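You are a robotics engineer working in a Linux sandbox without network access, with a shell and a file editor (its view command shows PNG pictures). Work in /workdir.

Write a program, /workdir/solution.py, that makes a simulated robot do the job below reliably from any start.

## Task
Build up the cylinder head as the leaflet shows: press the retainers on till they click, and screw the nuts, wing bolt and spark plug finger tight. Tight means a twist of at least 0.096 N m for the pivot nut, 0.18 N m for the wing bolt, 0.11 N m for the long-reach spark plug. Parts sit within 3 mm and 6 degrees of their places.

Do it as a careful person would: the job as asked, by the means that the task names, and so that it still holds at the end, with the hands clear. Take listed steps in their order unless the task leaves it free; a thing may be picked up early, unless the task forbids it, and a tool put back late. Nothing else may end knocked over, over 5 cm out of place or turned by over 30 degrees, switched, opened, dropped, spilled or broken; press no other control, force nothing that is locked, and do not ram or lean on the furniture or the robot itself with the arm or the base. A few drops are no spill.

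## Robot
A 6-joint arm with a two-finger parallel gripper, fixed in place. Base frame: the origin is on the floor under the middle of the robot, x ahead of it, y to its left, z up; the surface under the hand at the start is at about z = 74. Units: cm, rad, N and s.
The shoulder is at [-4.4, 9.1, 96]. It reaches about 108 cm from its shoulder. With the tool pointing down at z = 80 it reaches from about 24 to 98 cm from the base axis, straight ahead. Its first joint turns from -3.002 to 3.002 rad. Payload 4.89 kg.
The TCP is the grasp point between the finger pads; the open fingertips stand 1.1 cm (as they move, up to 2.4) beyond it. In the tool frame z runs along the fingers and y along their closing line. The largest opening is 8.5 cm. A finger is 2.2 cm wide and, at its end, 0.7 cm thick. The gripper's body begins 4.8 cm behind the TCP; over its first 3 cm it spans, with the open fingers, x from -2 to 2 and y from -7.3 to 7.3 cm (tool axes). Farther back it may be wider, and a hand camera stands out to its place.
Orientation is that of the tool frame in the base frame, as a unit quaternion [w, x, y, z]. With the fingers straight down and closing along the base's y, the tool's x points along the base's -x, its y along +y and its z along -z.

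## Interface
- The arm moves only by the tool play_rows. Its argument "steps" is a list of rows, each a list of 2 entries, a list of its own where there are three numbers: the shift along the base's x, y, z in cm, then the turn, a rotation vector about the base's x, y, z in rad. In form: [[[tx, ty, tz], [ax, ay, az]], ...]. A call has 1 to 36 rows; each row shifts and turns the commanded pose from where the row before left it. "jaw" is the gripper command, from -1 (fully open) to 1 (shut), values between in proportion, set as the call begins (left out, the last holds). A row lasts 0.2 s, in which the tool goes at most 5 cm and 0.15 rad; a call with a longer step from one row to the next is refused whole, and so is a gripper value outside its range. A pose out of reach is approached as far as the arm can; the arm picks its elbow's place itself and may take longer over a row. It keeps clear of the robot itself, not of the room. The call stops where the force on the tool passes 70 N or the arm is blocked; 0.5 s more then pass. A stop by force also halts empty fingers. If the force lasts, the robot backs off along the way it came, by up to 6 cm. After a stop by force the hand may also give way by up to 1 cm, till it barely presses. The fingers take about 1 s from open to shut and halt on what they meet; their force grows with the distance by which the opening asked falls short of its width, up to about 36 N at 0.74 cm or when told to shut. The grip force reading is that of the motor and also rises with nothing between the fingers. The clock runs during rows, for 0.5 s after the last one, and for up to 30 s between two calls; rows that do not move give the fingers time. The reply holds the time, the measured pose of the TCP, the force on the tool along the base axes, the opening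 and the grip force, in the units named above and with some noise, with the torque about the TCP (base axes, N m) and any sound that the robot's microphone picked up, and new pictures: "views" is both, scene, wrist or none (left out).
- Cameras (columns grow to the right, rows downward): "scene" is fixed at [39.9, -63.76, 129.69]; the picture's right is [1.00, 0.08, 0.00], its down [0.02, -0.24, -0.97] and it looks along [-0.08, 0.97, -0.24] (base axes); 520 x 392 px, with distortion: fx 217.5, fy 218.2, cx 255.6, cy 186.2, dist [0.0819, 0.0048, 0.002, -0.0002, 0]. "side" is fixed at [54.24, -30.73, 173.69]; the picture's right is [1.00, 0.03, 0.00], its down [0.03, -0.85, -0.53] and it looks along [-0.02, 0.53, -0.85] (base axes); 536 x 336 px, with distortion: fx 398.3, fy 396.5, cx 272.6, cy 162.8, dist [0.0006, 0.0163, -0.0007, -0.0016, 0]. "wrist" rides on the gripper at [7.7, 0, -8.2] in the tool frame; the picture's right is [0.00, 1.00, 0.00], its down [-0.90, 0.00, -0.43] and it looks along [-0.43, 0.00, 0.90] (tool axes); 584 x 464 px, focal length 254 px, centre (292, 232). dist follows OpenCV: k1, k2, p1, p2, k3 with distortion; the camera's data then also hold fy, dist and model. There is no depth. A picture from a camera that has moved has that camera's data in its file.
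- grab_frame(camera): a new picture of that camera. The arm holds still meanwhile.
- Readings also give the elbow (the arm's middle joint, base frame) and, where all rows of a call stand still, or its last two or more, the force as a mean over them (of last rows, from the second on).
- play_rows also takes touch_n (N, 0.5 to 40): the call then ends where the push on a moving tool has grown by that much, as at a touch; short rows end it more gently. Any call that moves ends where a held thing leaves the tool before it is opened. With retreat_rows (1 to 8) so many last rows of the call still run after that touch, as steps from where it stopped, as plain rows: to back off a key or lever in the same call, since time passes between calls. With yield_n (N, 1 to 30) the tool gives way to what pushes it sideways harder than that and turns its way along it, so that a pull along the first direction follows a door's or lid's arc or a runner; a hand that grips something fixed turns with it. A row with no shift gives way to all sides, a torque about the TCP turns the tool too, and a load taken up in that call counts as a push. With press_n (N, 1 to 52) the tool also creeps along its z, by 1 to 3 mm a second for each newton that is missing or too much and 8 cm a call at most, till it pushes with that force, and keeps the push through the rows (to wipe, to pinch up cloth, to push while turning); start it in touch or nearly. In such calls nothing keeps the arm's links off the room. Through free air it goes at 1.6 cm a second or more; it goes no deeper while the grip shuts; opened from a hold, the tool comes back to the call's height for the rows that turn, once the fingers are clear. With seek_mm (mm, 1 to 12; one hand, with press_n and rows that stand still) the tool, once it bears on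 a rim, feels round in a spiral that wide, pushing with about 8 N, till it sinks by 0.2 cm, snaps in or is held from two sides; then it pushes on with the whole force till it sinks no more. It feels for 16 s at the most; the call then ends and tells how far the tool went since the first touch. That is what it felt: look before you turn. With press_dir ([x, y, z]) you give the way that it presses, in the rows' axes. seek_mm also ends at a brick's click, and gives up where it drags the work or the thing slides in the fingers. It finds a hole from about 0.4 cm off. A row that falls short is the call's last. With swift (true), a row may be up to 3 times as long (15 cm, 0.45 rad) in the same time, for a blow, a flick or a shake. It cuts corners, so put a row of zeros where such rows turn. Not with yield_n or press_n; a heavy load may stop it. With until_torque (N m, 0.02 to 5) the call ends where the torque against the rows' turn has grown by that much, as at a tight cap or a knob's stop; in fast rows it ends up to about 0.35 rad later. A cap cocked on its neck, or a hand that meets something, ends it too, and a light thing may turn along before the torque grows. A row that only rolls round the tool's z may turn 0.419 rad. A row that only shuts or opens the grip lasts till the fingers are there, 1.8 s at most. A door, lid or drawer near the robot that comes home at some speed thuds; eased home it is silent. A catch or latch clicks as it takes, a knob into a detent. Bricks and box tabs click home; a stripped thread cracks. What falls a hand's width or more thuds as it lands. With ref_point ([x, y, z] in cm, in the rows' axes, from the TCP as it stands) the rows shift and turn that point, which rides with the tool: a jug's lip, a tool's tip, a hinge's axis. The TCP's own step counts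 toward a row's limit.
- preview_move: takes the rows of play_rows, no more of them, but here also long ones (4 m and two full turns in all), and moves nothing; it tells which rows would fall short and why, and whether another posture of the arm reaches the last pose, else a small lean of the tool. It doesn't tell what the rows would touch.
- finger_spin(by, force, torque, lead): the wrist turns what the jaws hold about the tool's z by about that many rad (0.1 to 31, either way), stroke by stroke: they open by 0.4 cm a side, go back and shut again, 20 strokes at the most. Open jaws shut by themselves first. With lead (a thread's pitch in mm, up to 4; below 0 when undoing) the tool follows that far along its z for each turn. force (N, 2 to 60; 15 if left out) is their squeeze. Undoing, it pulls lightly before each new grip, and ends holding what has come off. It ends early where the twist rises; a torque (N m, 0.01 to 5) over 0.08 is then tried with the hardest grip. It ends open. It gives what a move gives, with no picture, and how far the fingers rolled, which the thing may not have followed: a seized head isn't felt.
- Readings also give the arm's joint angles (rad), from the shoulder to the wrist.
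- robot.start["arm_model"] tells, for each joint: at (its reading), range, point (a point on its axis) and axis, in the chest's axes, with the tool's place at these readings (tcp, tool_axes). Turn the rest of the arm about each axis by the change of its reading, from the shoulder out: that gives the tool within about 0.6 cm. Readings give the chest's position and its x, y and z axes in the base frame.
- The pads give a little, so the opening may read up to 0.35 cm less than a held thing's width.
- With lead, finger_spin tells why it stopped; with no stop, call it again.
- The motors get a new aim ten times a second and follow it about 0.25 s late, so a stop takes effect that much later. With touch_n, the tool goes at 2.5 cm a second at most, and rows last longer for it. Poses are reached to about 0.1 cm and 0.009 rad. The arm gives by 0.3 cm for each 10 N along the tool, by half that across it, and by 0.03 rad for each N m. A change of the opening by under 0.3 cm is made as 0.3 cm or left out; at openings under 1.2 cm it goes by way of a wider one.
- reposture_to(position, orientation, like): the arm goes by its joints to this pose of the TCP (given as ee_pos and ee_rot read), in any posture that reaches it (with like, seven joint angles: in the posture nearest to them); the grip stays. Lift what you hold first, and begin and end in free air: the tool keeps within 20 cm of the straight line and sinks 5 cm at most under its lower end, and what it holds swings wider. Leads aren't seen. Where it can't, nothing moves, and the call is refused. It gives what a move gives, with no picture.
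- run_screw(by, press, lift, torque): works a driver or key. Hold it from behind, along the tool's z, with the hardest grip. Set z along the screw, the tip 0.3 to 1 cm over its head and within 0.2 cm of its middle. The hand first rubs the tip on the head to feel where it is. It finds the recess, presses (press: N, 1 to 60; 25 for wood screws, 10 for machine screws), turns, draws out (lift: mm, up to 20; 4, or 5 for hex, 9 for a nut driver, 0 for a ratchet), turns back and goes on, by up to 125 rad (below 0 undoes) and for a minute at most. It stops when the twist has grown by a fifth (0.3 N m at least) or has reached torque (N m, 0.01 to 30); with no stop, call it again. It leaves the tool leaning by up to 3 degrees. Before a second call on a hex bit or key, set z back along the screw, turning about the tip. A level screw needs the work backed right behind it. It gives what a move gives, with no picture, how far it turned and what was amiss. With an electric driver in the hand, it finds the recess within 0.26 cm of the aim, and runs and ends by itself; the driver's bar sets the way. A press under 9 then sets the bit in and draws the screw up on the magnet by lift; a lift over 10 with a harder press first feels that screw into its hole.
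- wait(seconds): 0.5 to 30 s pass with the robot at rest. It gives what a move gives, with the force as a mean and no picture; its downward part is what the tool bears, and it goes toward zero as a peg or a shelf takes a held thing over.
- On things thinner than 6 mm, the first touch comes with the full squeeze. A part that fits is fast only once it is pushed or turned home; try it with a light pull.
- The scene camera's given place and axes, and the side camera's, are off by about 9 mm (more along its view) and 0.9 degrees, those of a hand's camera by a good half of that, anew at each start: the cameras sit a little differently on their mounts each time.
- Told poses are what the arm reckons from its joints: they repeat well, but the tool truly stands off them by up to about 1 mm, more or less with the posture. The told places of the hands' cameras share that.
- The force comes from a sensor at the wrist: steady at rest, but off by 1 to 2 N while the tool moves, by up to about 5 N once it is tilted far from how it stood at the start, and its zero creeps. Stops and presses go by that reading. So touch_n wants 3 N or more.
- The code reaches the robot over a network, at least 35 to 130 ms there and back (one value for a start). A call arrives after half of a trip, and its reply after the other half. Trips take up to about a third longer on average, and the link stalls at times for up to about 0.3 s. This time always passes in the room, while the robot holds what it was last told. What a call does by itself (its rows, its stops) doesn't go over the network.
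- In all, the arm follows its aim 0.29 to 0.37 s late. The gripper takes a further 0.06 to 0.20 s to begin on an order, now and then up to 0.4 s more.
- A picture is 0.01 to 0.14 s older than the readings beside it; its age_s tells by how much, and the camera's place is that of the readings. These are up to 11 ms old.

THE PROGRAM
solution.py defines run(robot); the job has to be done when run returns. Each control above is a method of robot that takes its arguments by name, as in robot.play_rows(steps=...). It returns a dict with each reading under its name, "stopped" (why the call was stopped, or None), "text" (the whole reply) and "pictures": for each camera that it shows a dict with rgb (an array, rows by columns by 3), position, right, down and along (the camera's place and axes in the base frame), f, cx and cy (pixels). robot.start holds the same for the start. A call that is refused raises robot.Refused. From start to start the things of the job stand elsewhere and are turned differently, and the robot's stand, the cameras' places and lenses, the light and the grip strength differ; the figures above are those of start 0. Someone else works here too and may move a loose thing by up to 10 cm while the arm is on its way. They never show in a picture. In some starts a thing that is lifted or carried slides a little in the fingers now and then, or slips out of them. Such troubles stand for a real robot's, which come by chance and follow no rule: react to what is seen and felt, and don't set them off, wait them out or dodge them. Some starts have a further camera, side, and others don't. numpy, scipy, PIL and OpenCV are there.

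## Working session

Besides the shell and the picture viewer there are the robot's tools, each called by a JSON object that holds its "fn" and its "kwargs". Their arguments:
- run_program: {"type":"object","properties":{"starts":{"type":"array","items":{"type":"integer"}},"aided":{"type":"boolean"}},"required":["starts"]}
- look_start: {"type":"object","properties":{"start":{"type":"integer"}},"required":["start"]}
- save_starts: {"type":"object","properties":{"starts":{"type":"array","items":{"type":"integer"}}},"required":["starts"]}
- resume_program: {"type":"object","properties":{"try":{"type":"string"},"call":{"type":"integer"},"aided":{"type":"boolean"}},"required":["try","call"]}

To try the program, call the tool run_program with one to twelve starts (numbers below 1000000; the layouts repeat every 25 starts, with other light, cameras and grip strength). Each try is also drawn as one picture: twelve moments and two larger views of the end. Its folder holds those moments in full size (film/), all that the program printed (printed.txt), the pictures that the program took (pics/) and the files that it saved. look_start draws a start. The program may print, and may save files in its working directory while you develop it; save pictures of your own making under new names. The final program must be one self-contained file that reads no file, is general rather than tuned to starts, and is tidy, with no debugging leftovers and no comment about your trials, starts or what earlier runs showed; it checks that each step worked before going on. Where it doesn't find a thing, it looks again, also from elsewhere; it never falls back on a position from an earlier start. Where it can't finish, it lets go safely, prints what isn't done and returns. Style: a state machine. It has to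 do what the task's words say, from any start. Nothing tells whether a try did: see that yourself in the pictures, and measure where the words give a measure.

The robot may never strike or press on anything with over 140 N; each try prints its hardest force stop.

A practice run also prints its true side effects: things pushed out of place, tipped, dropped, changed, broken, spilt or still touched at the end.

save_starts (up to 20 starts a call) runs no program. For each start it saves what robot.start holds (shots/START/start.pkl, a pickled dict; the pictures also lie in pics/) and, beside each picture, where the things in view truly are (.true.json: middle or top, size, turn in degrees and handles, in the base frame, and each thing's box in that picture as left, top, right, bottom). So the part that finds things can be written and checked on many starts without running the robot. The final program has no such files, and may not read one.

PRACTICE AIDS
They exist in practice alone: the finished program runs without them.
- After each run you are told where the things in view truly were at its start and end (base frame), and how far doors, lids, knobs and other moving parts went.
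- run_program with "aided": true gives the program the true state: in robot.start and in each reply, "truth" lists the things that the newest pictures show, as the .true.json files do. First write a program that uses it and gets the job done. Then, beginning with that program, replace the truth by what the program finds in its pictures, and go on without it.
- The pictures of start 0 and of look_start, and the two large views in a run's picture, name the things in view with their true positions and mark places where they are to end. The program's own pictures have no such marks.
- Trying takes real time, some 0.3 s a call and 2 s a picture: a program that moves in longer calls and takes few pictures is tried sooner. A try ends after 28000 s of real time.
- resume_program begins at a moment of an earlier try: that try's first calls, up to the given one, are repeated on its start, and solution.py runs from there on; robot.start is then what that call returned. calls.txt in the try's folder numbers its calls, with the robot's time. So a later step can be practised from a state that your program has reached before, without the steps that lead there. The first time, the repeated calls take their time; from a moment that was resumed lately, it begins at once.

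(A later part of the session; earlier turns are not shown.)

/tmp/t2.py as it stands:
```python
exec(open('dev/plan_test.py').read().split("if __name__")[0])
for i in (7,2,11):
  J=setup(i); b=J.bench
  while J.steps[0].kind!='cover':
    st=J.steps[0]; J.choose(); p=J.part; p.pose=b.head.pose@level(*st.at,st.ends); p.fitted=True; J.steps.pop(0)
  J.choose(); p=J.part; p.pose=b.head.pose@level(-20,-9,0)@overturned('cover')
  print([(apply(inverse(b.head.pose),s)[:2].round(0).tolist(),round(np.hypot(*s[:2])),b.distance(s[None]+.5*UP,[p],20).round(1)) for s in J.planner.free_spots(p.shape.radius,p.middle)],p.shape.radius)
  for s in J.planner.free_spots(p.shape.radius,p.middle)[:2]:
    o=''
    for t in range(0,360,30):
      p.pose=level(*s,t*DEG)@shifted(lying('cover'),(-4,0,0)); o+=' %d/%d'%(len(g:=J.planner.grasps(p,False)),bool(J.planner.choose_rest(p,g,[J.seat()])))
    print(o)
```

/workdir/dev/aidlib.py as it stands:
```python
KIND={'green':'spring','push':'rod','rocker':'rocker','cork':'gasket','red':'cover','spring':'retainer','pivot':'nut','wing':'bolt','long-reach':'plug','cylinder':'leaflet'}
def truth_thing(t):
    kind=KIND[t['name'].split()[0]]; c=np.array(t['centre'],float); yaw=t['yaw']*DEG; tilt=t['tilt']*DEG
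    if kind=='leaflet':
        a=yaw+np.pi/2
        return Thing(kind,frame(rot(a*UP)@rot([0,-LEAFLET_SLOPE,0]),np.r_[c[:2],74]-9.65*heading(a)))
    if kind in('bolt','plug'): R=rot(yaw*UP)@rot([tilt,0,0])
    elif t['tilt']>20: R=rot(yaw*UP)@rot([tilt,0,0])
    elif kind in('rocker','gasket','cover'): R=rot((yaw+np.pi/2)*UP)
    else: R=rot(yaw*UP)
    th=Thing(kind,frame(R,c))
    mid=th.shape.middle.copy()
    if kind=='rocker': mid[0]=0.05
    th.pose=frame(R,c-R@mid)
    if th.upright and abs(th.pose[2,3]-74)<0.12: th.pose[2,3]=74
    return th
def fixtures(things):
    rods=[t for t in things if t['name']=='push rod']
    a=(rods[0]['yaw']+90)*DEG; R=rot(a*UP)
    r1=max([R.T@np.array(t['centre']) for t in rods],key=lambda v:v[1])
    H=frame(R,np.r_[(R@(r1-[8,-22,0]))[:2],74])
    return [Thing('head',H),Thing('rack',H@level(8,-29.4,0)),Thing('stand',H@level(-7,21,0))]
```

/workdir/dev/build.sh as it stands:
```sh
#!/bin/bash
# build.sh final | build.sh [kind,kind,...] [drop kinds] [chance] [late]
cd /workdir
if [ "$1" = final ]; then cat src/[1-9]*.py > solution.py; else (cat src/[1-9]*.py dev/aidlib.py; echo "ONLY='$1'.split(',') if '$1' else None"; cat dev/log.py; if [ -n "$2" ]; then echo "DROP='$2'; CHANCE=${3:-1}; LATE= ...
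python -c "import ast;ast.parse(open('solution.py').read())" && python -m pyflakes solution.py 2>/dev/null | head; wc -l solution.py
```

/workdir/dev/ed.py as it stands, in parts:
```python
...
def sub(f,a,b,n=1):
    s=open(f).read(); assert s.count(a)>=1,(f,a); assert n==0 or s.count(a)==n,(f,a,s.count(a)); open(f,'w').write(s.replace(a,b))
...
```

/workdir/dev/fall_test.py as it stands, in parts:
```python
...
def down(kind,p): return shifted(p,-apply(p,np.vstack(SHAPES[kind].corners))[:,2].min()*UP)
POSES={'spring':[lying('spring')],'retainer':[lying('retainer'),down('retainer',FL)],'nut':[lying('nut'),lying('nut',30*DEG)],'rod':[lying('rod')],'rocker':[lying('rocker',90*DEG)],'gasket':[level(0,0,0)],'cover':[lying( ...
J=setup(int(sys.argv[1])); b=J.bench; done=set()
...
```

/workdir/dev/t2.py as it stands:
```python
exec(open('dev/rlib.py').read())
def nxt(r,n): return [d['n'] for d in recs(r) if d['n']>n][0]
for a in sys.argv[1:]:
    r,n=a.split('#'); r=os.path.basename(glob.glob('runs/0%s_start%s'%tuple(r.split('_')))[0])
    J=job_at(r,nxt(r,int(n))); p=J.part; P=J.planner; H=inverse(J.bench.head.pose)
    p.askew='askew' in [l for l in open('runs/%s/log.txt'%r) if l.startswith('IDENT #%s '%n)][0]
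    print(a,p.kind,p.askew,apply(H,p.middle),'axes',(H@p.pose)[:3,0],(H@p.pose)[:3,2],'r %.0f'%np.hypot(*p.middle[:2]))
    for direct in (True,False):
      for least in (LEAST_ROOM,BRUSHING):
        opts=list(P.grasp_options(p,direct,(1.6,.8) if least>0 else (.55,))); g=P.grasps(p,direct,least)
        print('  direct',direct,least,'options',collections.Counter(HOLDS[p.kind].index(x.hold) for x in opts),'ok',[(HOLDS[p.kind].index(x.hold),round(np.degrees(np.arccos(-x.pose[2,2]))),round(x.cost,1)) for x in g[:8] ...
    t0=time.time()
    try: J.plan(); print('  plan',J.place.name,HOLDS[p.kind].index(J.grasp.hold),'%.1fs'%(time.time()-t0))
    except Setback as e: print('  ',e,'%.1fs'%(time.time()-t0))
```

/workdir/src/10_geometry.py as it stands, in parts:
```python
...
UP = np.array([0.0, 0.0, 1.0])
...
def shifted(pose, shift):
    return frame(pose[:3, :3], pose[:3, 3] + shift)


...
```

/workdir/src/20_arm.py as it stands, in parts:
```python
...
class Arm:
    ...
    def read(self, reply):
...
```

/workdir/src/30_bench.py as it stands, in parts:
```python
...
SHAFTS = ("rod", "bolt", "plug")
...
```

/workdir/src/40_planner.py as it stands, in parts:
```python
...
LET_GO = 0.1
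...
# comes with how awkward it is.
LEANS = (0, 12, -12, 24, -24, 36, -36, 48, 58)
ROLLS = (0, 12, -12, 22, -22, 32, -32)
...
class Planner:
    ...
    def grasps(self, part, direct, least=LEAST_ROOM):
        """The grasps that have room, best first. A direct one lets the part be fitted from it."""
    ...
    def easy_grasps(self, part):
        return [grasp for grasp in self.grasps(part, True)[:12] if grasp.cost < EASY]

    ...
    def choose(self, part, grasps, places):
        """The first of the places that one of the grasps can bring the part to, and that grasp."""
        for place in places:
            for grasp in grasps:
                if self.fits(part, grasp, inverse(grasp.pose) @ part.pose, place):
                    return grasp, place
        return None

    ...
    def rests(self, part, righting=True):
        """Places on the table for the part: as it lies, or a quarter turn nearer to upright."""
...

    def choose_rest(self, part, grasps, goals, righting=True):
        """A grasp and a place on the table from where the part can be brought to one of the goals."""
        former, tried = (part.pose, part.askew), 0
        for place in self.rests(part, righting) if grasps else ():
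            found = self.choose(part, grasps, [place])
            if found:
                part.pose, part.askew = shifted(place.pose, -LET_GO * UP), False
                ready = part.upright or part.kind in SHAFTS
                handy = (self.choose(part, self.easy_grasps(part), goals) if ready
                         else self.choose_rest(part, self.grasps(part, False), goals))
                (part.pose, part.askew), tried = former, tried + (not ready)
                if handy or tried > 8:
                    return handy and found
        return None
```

```bash
cd /workdir && python - <<'EOF'
exec(open('dev/ed.py').read())
f='src/40_planner.py'
sub(f,'LEANS = (0, 12, -12, 24, -24, 36, -36, 48, 58)','LEANS = (0, 12, -12, 24, -24, 36, -36, 48, 54, 58)')
i=open(f).read().index('    def choose_rest'); s=open(f).read()[:i]
s+='''    def choose_rest(self, part, grasps, goals, righting=True, tries=None):
        """A grasp and a place on the table from where the part can be brought to one of the goals,
        if need be by way of further such places."""
        former, tries = (part.pose, part.askew), tries or itertools.count()
        for place in self.rests(part, righting) if grasps else ():
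            found = self.choose(part, grasps, [place])
            if found:
                part.pose, part.askew = shifted(place.pose, -LET_GO * UP), False
                if part.upright or part.kind in SHAFTS:
                    handy = self.choose(part, self.easy_grasps(part), goals)
                else:
                    handy = self.choose_rest(part, self.grasps(part, False), goals, tries=tries)
                part.pose, part.askew = former
                if handy or next(tries) > 130:
                    return handy and found
        return None
'''
open(f,'w').write(s)
EOF
python dev/t2.py 41_700#516 | grep -v direct; sed -i "s/'rocker':\[lying('rocker',90\*DEG)\]/'rocker':[lying('rocker',90*DEG),lying('rocker',-90*DEG),overturned('rocker')]/" dev/fall_test.py; (timeout 550 python dev/fall_test.py 0 8 > /tmp/p3.txt 2>&1 & timeout 550 python dev/fall_test.py 8 8 > /tmp/p4.txt 2>&1; wait); cat /tmp/p3.txt /tmp/p4.txt | cut -c1-330
```

```text
41_700#516 rocker False [17.21  4.28  0.74] axes [0.04 1.   0.  ] [ 0. -0. -1.] r 84
  plan table 3 1.7s
spring 0 20s {'t(h1 58/32)>S': 1, 't(h1 0/0)>t(h1 24/66)>S': 1, 't(h1 24/66)>S': 1, 't(h1 0/0)>t(h1 59/32)>S': 1, 't(h1 27/66)>S': 2, 't(h1 54/36)>S': 1, 't(h1 49/42)>S': 1}
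retainer 0 17s {'t(h1 12/12)>t(h1 48/42)>S': 1, 't(h0 24/66)>S': 1, 't(h1 58/32)>S': 2, 't(h0 36/54)>S': 1, 't(h1 41/41)>t(h1 48/42)>S': 1, 't(h1 0/0)>t(h0 36/54)>S': 1, 't(h1 48/42)>S': 1}
retainer 1 69s {'t(h1 48/42)>t(h0 36/54)>S': 1, 't(h1 58/32)>t(h0 36/54)>S': 1, 't(h1 0/0)>t(h1 36/54)>t(h1 48/42)>S': 1, 't(h1 54/37)>t(h0 36/54)>S': 1, 't(h1 54/37)>t(h0 24/66)>S': 1, 't(h1 58/34)>t(h0 36/54)>S': 1, 't(h1 58/34)>t(h1 58/32)>S': 1, 't(h1 54/36)>t(h0 24/66)>S': 1}
rod 0 10s {'t(h1 0/0)>s(h1 38/52)': 2, 's(h1 45/45)': 3, 't(h2 0/0)>s(h1 45/45)': 2, 't(h1 0/0)>s(h1 45/45)': 1}
rocker 0 17s {'t(h3 36/54)>S': 1, 't(h3 24/66)>S': 4, 't(h2 0/0)>t(h3 36/54)>S': 1, 't(h2 24/24)>t(h3 36/54)>S': 1, 't(h2 12/12)>t(h3 24/66)>S': 1}
rocker 1 15s {'t(h3 24/66)>S': 6, 't(h2 0/0)>t(h3 24/66)>S': 2}
rocker 2 39s {'t(h3 54/36)>t(h3 36/54)>S': 2, 't(h1 0/0)>t(h3 54/36)>t(h3 24/66)>S': 3, 't(h1 0/0)>t(h3 54/36)>t(h3 36/54)>S': 1, 't(h3 0/0)>t(h3 54/36)>t(h3 24/66)>S': 1, 't(h3 54/36)>t(h3 24/66)>S': 1}
nut 0 21s {'NONE[4. 9.]': 1, 't(h3 58/32)>s(h2 0/0)': 1, 't(h3 58/32)>S': 1, 't(h4 48/42)>s(h2 0/0)': 1, 't(h3 0/0)>t(h3 24/66)>s(h2 0/0)': 1, 't(h4 54/36)>S': 1, 't(h3 24/66)>S': 1, 't(h4 24/66)>S': 1}
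nut 1 35s {'t(h3 24/24)>t(h3 48/42)>s(h2 0/0)': 1, 't(h3 48/42)>s(h2 0/0)': 3, 't(h3 0/0)>t(h3 55/36)>S': 1, 't(h3 0/0)>t(h3 24/66)>S': 2, 't(h3 36/54)>S': 1}
gasket 0 14s {'S': 8}
cover 0 27s {'t(h5 24/24)>t(h1 36/54)>S': 2, 't(h1 54/36)>S': 1, 't(h1 36/54)>S': 4, 't(h4 24/24)>t(h1 36/54)>S': 1}
cover 1 29s {'t(h0 58/32)>S': 1, 't(h0 48/42)>S': 4, 't(h2 24/24)>t(h0 48/42)>S': 3}
cover 2 33s {'t(h5 54/36)>t(h1 36/54)>S': 1, 't(h4 36/54)>t(h1 36/54)>S': 1, 't(h5 36/54)>t(h1 36/54)>S': 1, 't(h5 24/66)>t(h1 36/54)>S': 1, 't(h4 24/66)>t(h1 36/54)>S': 4}
bolt 0 19s {'s(h1 45/40)': 5, 's(h1 38/47)': 1, 't(h1 0/0)>r(h2 45/40)>S': 1, 't(h3 22/22)>s(h1 45/40)': 1}
plug 0 18s {'s(h1 45/45)': 4, 't(h1 0/0)>s(h1 45/45)': 3, 't(h5 0/0)>s(h1 45/45)': 1}
spring 0 10s {'t(h1 55/36)>S': 4, 't(h1 27/66)>S': 2, 't(h1 24/66)>S': 2}
retainer 0 44s {'t(h0 24/66)>S': 1, 't(h1 25/25)>t(h0 55/36)>S': 1, 't(h1 59/32)>S': 1, 't(h0 48/42)>S': 1, 't(h1 17/17)>t(h0 24/66)>S': 2, 't(h1 12/12)>t(h0 24/66)>S': 1, 't(h1 0/0)>t(h0 24/66)>S': 1}
retainer 1 137s {'t(h1 54/37)>t(h0 24/66)>S': 2, 't(h1 48/42)>t(h0 36/54)>S': 1, 't(h1 12/12)>t(h1 36/54)>t(h0 24/66)>S': 2, 't(h1 0/0)>t(h1 36/54)>t(h1 48/42)>S': 1, 't(h1 48/42)>t(h0 24/66)>S': 1, 't(h1 48/48)>t(h1 36/54)>t(h1 48/42)>S': 1}
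rod 0 11s {'s(h1 45/45)': 3, 't(h4 0/0)>s(h1 45/45)': 2, 't(h7 24/24)>s(h1 45/45)': 1, 't(h2 0/0)>s(h1 45/45)': 1, 't(h1 0/0)>s(h1 45/45)': 1}
rocker 0 24s {'t(h2 0/0)>t(h3 36/54)>S': 2, 't(h2 0/0)>t(h3 48/42)>S': 1, 't(h3 0/0)>t(h3 24/66)>S': 1, 't(h3 0/0)>t(h3 48/42)>S': 1, 't(h2 24/24)>t(h3 36/54)>S': 1, 't(h3 48/42)>S': 1, 't(h3 36/54)>S': 1}
rocker 1 23s {'t(h3 12/12)>t(h3 24/66)>S': 1, 't(h3 12/12)>t(h3 36/54)>S': 1, 't(h3 0/0)>t(h3 24/66)>S': 1, 't(h3 48/42)>S': 1, 't(h3 36/54)>S': 1, 't(h3 24/66)>S': 1, 't(h3 54/36)>S': 1, 't(h3 0/0)>t(h3 54/36)>S': 1}
rocker 2 34s {'t(h3 54/36)>t(h3 36/54)>S': 3, 't(h3 54/36)>t(h3 24/66)>S': 1, 't(h3 36/36)>t(h3 54/36)>t(h3 36/54)>S': 1, 't(h3 0/0)>t(h3 54/36)>t(h3 36/54)>S': 1, 't(h1 24/24)>t(h3 54/36)>t(h3 24/66)>S': 1, 't(h1 0/0)>t(h3 54/36)>t(h3 48/42)>S': 1}
nut 0 35s {'t(h3 0/0)>t(h3 48/42)>S': 1, 't(h3 59/32)>S': 4, 't(h3 0/0)>t(h4 24/66)>S': 1, 't(h3 24/66)>S': 1, 't(h3 0/0)>t(h3 24/66)>S': 1}
nut 1 24s {'t(h3 55/36)>S': 1, 't(h3 36/54)>S': 2, 't(h3 48/42)>S': 3, 't(h4 12/12)>t(h3 24/66)>s(h2 0/0)': 1, 't(h3 0/0)>t(h3 24/66)>s(h2 0/0)': 1}
gasket 0 10s {'S': 8}
cover 0 27s {'t(h1 36/54)>S': 6, 't(h4 24/24)>t(h1 36/54)>S': 2}
cover 1 27s {'t(h2 24/24)>t(h0 48/42)>S': 5, 't(h0 48/42)>S': 2, 't(h0 54/36)>S': 1}
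cover 2 32s {'t(h5 12/78)>t(h1 36/54)>S': 5, 't(h4 36/54)>t(h1 36/54)>S': 3}
bolt 0 15s {'t(h1 0/0)>r(h2 45/40)>S': 1, 's(h1 45/40)': 6, 'r(h2 38/47)>S': 1}
plug 0 13s {'t(h1 0/0)>s(h1 45/45)': 2, 's(h1 45/45)': 5, 't(h1 0/0)>s(h1 38/52)': 1}
```

```bash
cd /workdir && dev/build.sh "" spring,retainer,rod,rocker,nut,gasket,cover,bolt,plug 0.33 0.7
```

```text
2390 solution.py
```

{"fn": "run_program", "kwargs": {"starts": [805,806,807,809,811,812], "aided": true}}

```text
start 805: the program ran to its end; ended at 2420 s after 953 calls; force stops 0; side effects: none; picture: runs/042_start805/film.png
truly, at the start (base frame, cm): green valve spring middle [42.7, 34.1, 75.2], turned 114.0 degrees; push rod middle [67.9, 36.8, 79.2], turned -45.0 degrees; rocker arm middle [55.2, 56.4, 74.7], turned 40.0 degrees; green valve spring middle [29.0, 43.4, 75.2], turned 16.0 degrees; push rod middle [71.1, 33.6, 79.2], turned -45.0 degrees; rocker arm middle [63.2, 52.1, 74.7], turned 34.0 degrees; cork cover gasket middle [26.6, 57.3, 75.5], turned -40.0 degrees; red rocker cover middle [29.1, 76.6, 78.0], turned 60.0 degrees; spring retainer middle [67.9, 43.5, 74.5], turned 10.0 degrees; pivot nut middle [69.6, 19.3, 74.6], turned -99.0 degrees; spring retainer middle [52.8, 27.3, 74.5], turned -50.0 degrees; pivot nut middle [61.4, 36.8, 74.6], turned -135.0 degrees; wing bolt middle [73.6, 45.7, 74.7], turned -136.0 degrees; long-reach spark plug middle [66.6, 14.8, 75.0], turned 27.0 degrees
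truly, at the end (base frame, cm): green valve spring middle [50.3, 46.7, 85.2], turned -33.0 degrees; push rod middle [46.7, 43.1, 82.7], turned -30.0 degrees; rocker arm middle [48.5, 44.8, 88.3], turned -45.0 degrees; green valve spring middle [46.7, 50.3, 85.2], turned 17.0 degrees; push rod middle [43.2, 46.8, 82.7], turned 112.0 degrees; rocker arm middle [44.7, 48.5, 88.3], turned -38.0 degrees; cork cover gasket middle [46.6, 46.7, 84.1], turned -45.0 degrees; red rocker cover middle [17.9, 82.3, 79.1], turned -106.0 degrees; spring retainer middle [46.7, 50.3, 86.7], turned -3.0 degrees; pivot nut middle [44.8, 48.5, 89.6], turned -33.0 degrees; spring retainer middle [50.3, 46.7, 86.7], turned 16.0 degrees; pivot nut middle [48.5, 44.8, 89.6], turned -38.0 degrees; wing bolt middle [73.7, 45.7, 74.7], turned -135.0 degrees; long-reach spark plug middle [66.6, 14.8, 75.0], turned 27.0 degrees
Not done, as a pose was out of reach: rocker cover, wing bolt, spark plug
left 3 calls 953 cpu 198 |

start 806: the program ran to its end; ended at 2654 s after 1064 calls; force stops 0; side effects: none; picture: runs/042_start806/film.png
truly, at the start (base frame, cm): green valve spring middle [72.3, 23.7, 75.2], turned -1.0 degrees; push rod middle [75.0, 36.8, 79.2], turned -45.0 degrees; rocker arm middle [45.7, 37.5, 74.7], turned 4.0 degrees; green valve spring middle [83.1, 13.6, 75.2], turned -58.0 degrees; push rod middle [78.1, 33.6, 79.2], turned -45.0 degrees; rocker arm middle [96.1, 26.7, 74.7], turned 164.0 degrees; cork cover gasket middle [33.9, 56.6, 75.5], turned -45.0 degrees; red rocker cover middle [48.8, 65.3, 78.0], turned -151.0 degrees; spring retainer middle [71.8, 49.7, 74.5], turned -34.0 degrees; pivot nut middle [64.9, 35.9, 74.6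], turned 39.0 degrees; spring retainer middle [89.3, 37.2, 74.5], turned -104.0 degrees; pivot nut middle [66.5, 3.7, 74.6], turned -130.0 degrees; wing bolt middle [63.4, 26.6, 74.7], turned -63.0 degrees; long-reach spark plug middle [63.2, 11.2, 75.0], turned 128.0 degrees
truly, at the end (base frame, cm): green valve spring middle [57.4, 46.6, 85.2], turned -173.0 degrees; push rod middle [53.9, 43.1, 82.7], turned -30.0 degrees; rocker arm middle [55.6, 44.9, 88.3], turned -45.0 degrees; green valve spring middle [53.8, 50.3, 85.2], turned -13.0 degrees; push rod middle [50.2, 46.8, 82.7], turned -30.0 degrees; rocker arm middle [51.9, 48.5, 88.3], turned -45.0 degrees; cork cover gasket middle [53.7, 46.7, 84.1], turned -45.0 degrees; red rocker cover middle [53.7, 46.7, 88.3], turned 136.0 degrees; spring retainer middle [57.4, 46.7, 86.7], turned -46.0 degrees; pivot nut middle [55.6, 44.8, 89.6], turned 19.0 degrees; spring retainer middle [53.7, 50.3, 86.7], turned -105.0 degrees; pivot nut middle [51.9, 48.5, 89.6], turned 144.0 degrees; wing bolt middle [53.7, 46.7, 89.6], turned 29.0 degrees; long-reach spark plug middle [60.1, 40.3, 84.6], turned 165.0 degrees; cylinder head leaflet middle [75.4, 65.4, 87.3], turned -44.0 degrees
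left 0 calls 1064 cpu 116 |

start 807: the program ran to its end; ended at 2257 s after 927 calls; force stops 0; side effects: none; picture: runs/042_start807/film.png
truly, at the start (base frame, cm): green valve spring middle [60.2, 37.8, 75.2], turned -6.0 degrees; push rod middle [75.0, 43.8, 79.2], turned -45.0 degrees; rocker arm middle [60.8, 63.6, 74.7], turned 72.0 degrees; green valve spring middle [64.7, 42.4, 75.2], turned -140.0 degrees; push rod middle [78.1, 40.7, 79.2], turned -45.0 degrees; rocker arm middle [72.5, 27.8, 74.7], turned -108.0 degrees; cork cover gasket middle [33.8, 63.9, 75.5], turned -41.0 degrees; red rocker cover middle [47.6, 71.6, 78.0], turned 169.0 degrees; spring retainer middle [45.3, 45.5, 74.5], turned 33.0 degrees; pivot nut middle [76.9, 54.7, 74.6], turned 174.0 degrees; spring retainer middle [70.5, 53.7, 74.5], turned -131.0 degrees; pivot nut middle [50.8, 41.2, 74.6], turned -9.0 degrees; wing bolt middle [53.7, 19.7, 74.7], turned -136.0 degrees; long-reach spark plug middle [55.9, 25.8, 75.0], turned 59.0 degrees
truly, at the end (base frame, cm): green valve spring middle [53.7, 57.5, 85.2], turned -80.0 degrees; push rod middle [53.9, 50.2, 82.7], turned -29.0 degrees; rocker arm middle [55.6, 51.9, 88.3], turned -45.0 degrees; green valve spring middle [57.4, 53.7, 85.2], turned 131.0 degrees; push rod middle [50.2, 53.9, 82.7], turned -32.0 degrees; rocker arm middle [51.9, 55.6, 88.3], turned -51.0 degrees; cork cover gasket middle [53.7, 53.6, 84.1], turned -45.0 degrees; red rocker cover middle [49.4, 59.3, 88.3], turned 152.0 degrees; spring retainer middle [57.4, 53.7, 86.7], turned 29.0 degrees; pivot nut middle [51.9, 55.6, 89.6], turned -161.0 degrees; spring retainer middle [53.7, 57.4, 86.7], turned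 -116.0 degrees; pivot nut middle [55.6, 51.9, 89.6], turned 0.0 degrees; wing bolt middle [53.7, 19.7, 74.7], turned -136.0 degrees; long-reach spark plug middle [55.9, 25.8, 75.0], turned 59.0 degrees
Not done, as a pose was out of reach: rocker cover, wing bolt, spark plug
left 3 calls 927 cpu 120 |

start 809: the program ran to its end; ended at 4027 s after 1555 calls; force stops 0; side effects: none; picture: runs/042_start809/film.png
truly, at the start (base frame, cm): green valve spring middle [72.2, 8.2, 75.2], turned -72.0 degrees; push rod middle [69.0, -22.0, 79.2], turned -90.0 degrees; rocker arm middle [46.2, 3.1, 74.7], turned -170.0 degrees; green valve spring middle [64.6, 11.9, 75.2], turned -109.0 degrees; push rod middle [69.0, -26.5, 79.2], turned -90.0 degrees; rocker arm middle [73.8, -10.9, 74.7], turned 82.0 degrees; cork cover gasket middle [54.0, 21.0, 75.5], turned -90.0 degrees; red rocker cover middle [71.4, 24.4, 78.0], turned 70.0 degrees; spring retainer middle [66.2, -47.9, 74.5], turned 146.0 degrees; pivot nut middle [56.4, -36.9, 74.6], turned -108.0 degrees; spring retainer middle [74.7, -17.0, 74.5], turned 22.0 degrees; pivot nut middle [49.2, -25.2, 74.6], turned 28.0 degrees; wing bolt middle [58.2, -27.7, 74.7], turned -3.0 degrees; long-reach spark plug middle [62.3, -30.6, 75.3], turned 87.0 degrees
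truly, at the end (base frame, cm): green valve spring middle [63.6, 2.5, 85.2], turned -69.0 degrees; push rod middle [58.5, -2.5, 82.7], turned -12.0 degrees; rocker arm middle [61.0, -2.6, 88.3], turned -91.0 degrees; green valve spring middle [63.6, -2.6, 85.2], turned -52.0 degrees; push rod middle [58.6, 2.7, 82.7], turned -72.0 degrees; rocker arm middle [61.0, 2.6, 88.3], turned -90.0 degrees; cork cover gasket middle [61.0, 0.0, 84.1], turned -90.0 degrees; red rocker cover middle [69.9, 21.9, 79.1], turned 127.0 degrees; spring retainer middle [63.6, 2.6, 86.7], turned -51.0 degrees; pivot nut middle [61.0, 2.6, 89.6], turned -105.0 degrees; spring retainer middle [63.6, -2.6, 86.7], turned 21.0 degrees; pivot nut middle [61.0, -2.6, 89.6], turned 15.0 degrees; wing bolt middle [58.2, -27.7, 74.7], turned -3.0 degrees; long-reach spark plug middle [62.3, -30.6, 75.3], turned 87.0 degrees; cylinder head leaflet middle [90.9, -2.0, 87.3], turned -90.0 degrees
Not done, as the fingers met something beside the rocker cover: rocker cover, wing bolt, spark plug
left 3 calls 1555 cpu 286 |

start 811: the program ran to its end; ended at 2248 s after 962 calls; force stops 0; side effects: none; picture: runs/042_start811/film.png
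truly, at the start (base frame, cm): green valve spring middle [57.1, -38.2, 75.2], turned -125.0 degrees; push rod middle [69.0, -32.0, 79.2], turned -90.0 degrees; rocker arm middle [81.7, -49.0, 74.7], turned -121.0 degrees; green valve spring middle [35.6, -43.3, 75.2], turned 38.0 degrees; push rod middle [69.0, -36.5, 79.2], turned -90.0 degrees; rocker arm middle [75.3, -17.4, 74.7], turned -60.0 degrees; cork cover gasket middle [54.0, 11.0, 75.5], turned -90.0 degrees; red rocker cover middle [70.0, 5.5, 78.0], turned 60.0 degrees; spring retainer middle [83.2, -37.3, 74.5], turned -128.0 degrees; pivot nut middle [55.1, -27.5, 74.6], turned 1.0 degrees; spring retainer middle [74.4, -30.4, 74.5], turned 41.0 degrees; pivot nut middle [68.0, -24.9, 74.6], turned -72.0 degrees; wing bolt middle [60.6, -59.7, 74.7], turned 151.0 degrees; long-reach spark plug middle [43.8, -27.2, 75.0], turned 24.0 degrees
truly, at the end (base frame, cm): green valve spring middle [63.7, -12.5, 85.2], turned 31.0 degrees; push rod middle [58.6, -12.6, 82.7], turned -61.0 degrees; rocker arm middle [61.0, -7.4, 88.3], turned -89.0 degrees; green valve spring middle [63.6, -7.4, 85.2], turned 113.0 degrees; push rod middle [58.6, -7.4, 82.7], turned -60.0 degrees; rocker arm middle [61.0, -12.6, 88.3], turned -90.0 degrees; cork cover gasket middle [60.9, -9.9, 84.1], turned 90.0 degrees; red rocker cover middle [60.9, -9.9, 88.3], turned 90.0 degrees; spring retainer middle [63.6, -7.4, 86.7], turned -68.0 degrees; pivot nut middle [61.0, -7.4, 89.6], turned 25.0 degrees; spring retainer middle [63.6, -12.6, 86.7], turned 42.0 degrees; pivot nut middle [61.0, -12.6, 89.6], turned 21.0 degrees; wing bolt middle [61.0, -10.0, 89.6], turned 6.0 degrees; long-reach spark plug middle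 [61.0, -19.0, 84.6], turned 180.0 degrees; cylinder head leaflet middle [90.9, -12.0, 87.3], turned -90.0 degrees
left 0 calls 962 cpu 108 |

start 812: the program ran to its end; ended at 1215 s after 378 calls; force stops 0; side effects: none; picture: runs/042_start812/film.png
truly, at the start (base frame, cm): green valve spring middle [70.6, 49.1, 75.2], turned 11.0 degrees; push rod middle [75.0, 36.8, 79.2], turned -45.0 degrees; rocker arm middle [82.2, 23.6, 74.7], turned 71.0 degrees; green valve spring middle [46.6, 39.3, 75.2], turned 139.0 degrees; push rod middle [78.1, 33.6, 79.2], turned -45.0 degrees; rocker arm middle [82.0, 12.1, 74.7], turned -3.0 degrees; cork cover gasket middle [34.2, 56.8, 75.5], turned -47.0 degrees; red rocker cover middle [38.4, 72.4, 78.0], turned 146.0 degrees; spring retainer middle [63.6, 53.5, 74.5], turned 115.0 degrees; pivot nut middle [77.5, 39.1, 74.6], turned -28.0 degrees; spring retainer middle [74.9, 5.2, 74.5], turned 16.0 degrees; pivot nut middle [85.5, 4.8, 74.6], turned 139.0 degrees; wing bolt middle [52.1, 24.0, 74.7], turned 90.0 degrees; long-reach spark plug middle [72.1, 23.6, 75.0], turned 14.0 degrees
truly, at the end (base frame, cm): 
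Not done, as the valve spring is not as it seemed: valve spring, valve spring, spring retainer, spring retainer, push rod, push rod, rocker arm, rocker arm, pivot nut, pivot nut, cover gasket, rocker cover, wing bolt, spark plug
left 14 calls 378 cpu 211 |
```

```bash
cd /workdir; ls; ls dev; wc -l src/*; cat dev/build.sh; cat dev/story.sh; cat dev/lg.sh
```

```text
dev
pics
runs
shots
solution.py
src
start0
aidlib.py
ba.py
build.sh
cal_test.py
chk_test.py
collect.py
crops.py
dims.py
drop.py
ed.py
fall_test.py
find_test.py
hands.py
hlib.py
id2.py
id_test.py
lay.py
lg.sh
log.py
m1.py
m2.py
m3.py
m4.py
old_bench.py
orth.py
plan_test.py
pr.sh
probes.py
rlib.py
route_test.py
sol_033.py
src_v0
src_v1
src_v2
src_v3
src_v4
story.sh
t1.py
t2.py
t3.py
t4.py
tools.py
vlib.py
x1.py
x10.py
x11.py
x12.py
x2.py
x20.py
x3.py
x4.py
x5.py
x6.py
x7.py
x8.py
x9.py
x_head.py
xbase.py
   132 src/10_geometry.py
   184 src/20_arm.py
   316 src/30_bench.py
   373 src/40_planner.py
   268 src/50_vision.py
   109 src/55_search.py
    72 src/57_change.py
   208 src/58_eyes.py
   576 src/60_job.py
  2238 total
#!/bin/bash
# build.sh final | build.sh [kind,kind,...] [drop kinds] [chance] [late]
cd /workdir
if [ "$1" = final ]; then cat src/[1-9]*.py > solution.py; else (cat src/[1-9]*.py dev/aidlib.py; echo "ONLY='$1'.split(',') if '$1' else None"; cat dev/log.py; if [ -n "$2" ]; then echo "DROP='$2'; CHANCE=${3:-1}; LATE=${4:-0}"; cat dev/drop.py; fi) > solution.py; fi
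python -c "import ast;ast.parse(open('solution.py').read())" && python -m pyflakes solution.py 2>/dev/null | head; wc -l solution.py
#!/bin/bash
# story.sh run... : the events round drops and setbacks
for r in "$@"; do echo "--- $r"; awk '/^(DROP|NOTE)/{on=1} on&&/^(DROP|NOTE|STOCK|PLAN|INS |GIVEUP|INSP|CONF .* False|ASKEW|IDENT|Traceback|.*Error)/{print} /^INSP/{on=0}' /workdir/runs/*$r/log.txt | grep -v "heard: thud\|NOTE search" | sed 's/ cpu [0-9.]*//; s/ open [0-9.]*//; s/ MISSING//; s/ rot(.*//; s/ calls//; s/\(\.[0-9]\)[0-9]/\1/g; s/the //g' | uniq | cut -c1-${W:-110} | tr '\n' '|' | sed 's/|DROP/\nDROP/g; s/|/ | /g'; echo; done
#!/bin/bash
# lg.sh run from to [width] : log lines between two calls
awk -v a=$2 -v b=$3 '/^    #/{n=substr($1,2)+0} n>=a&&n<=b' /workdir/runs/*$1/log.txt | sed "s/^    //; s/'//g; s/stopped in row/STOP/; s/touch_n: 4.0/T/; s/{views: wrist}/V/; s/{jaw: \(-\?[0-9]\.[0-9]\)[0-9]*}/J\1/" | cut -c1-${4:-150}
```

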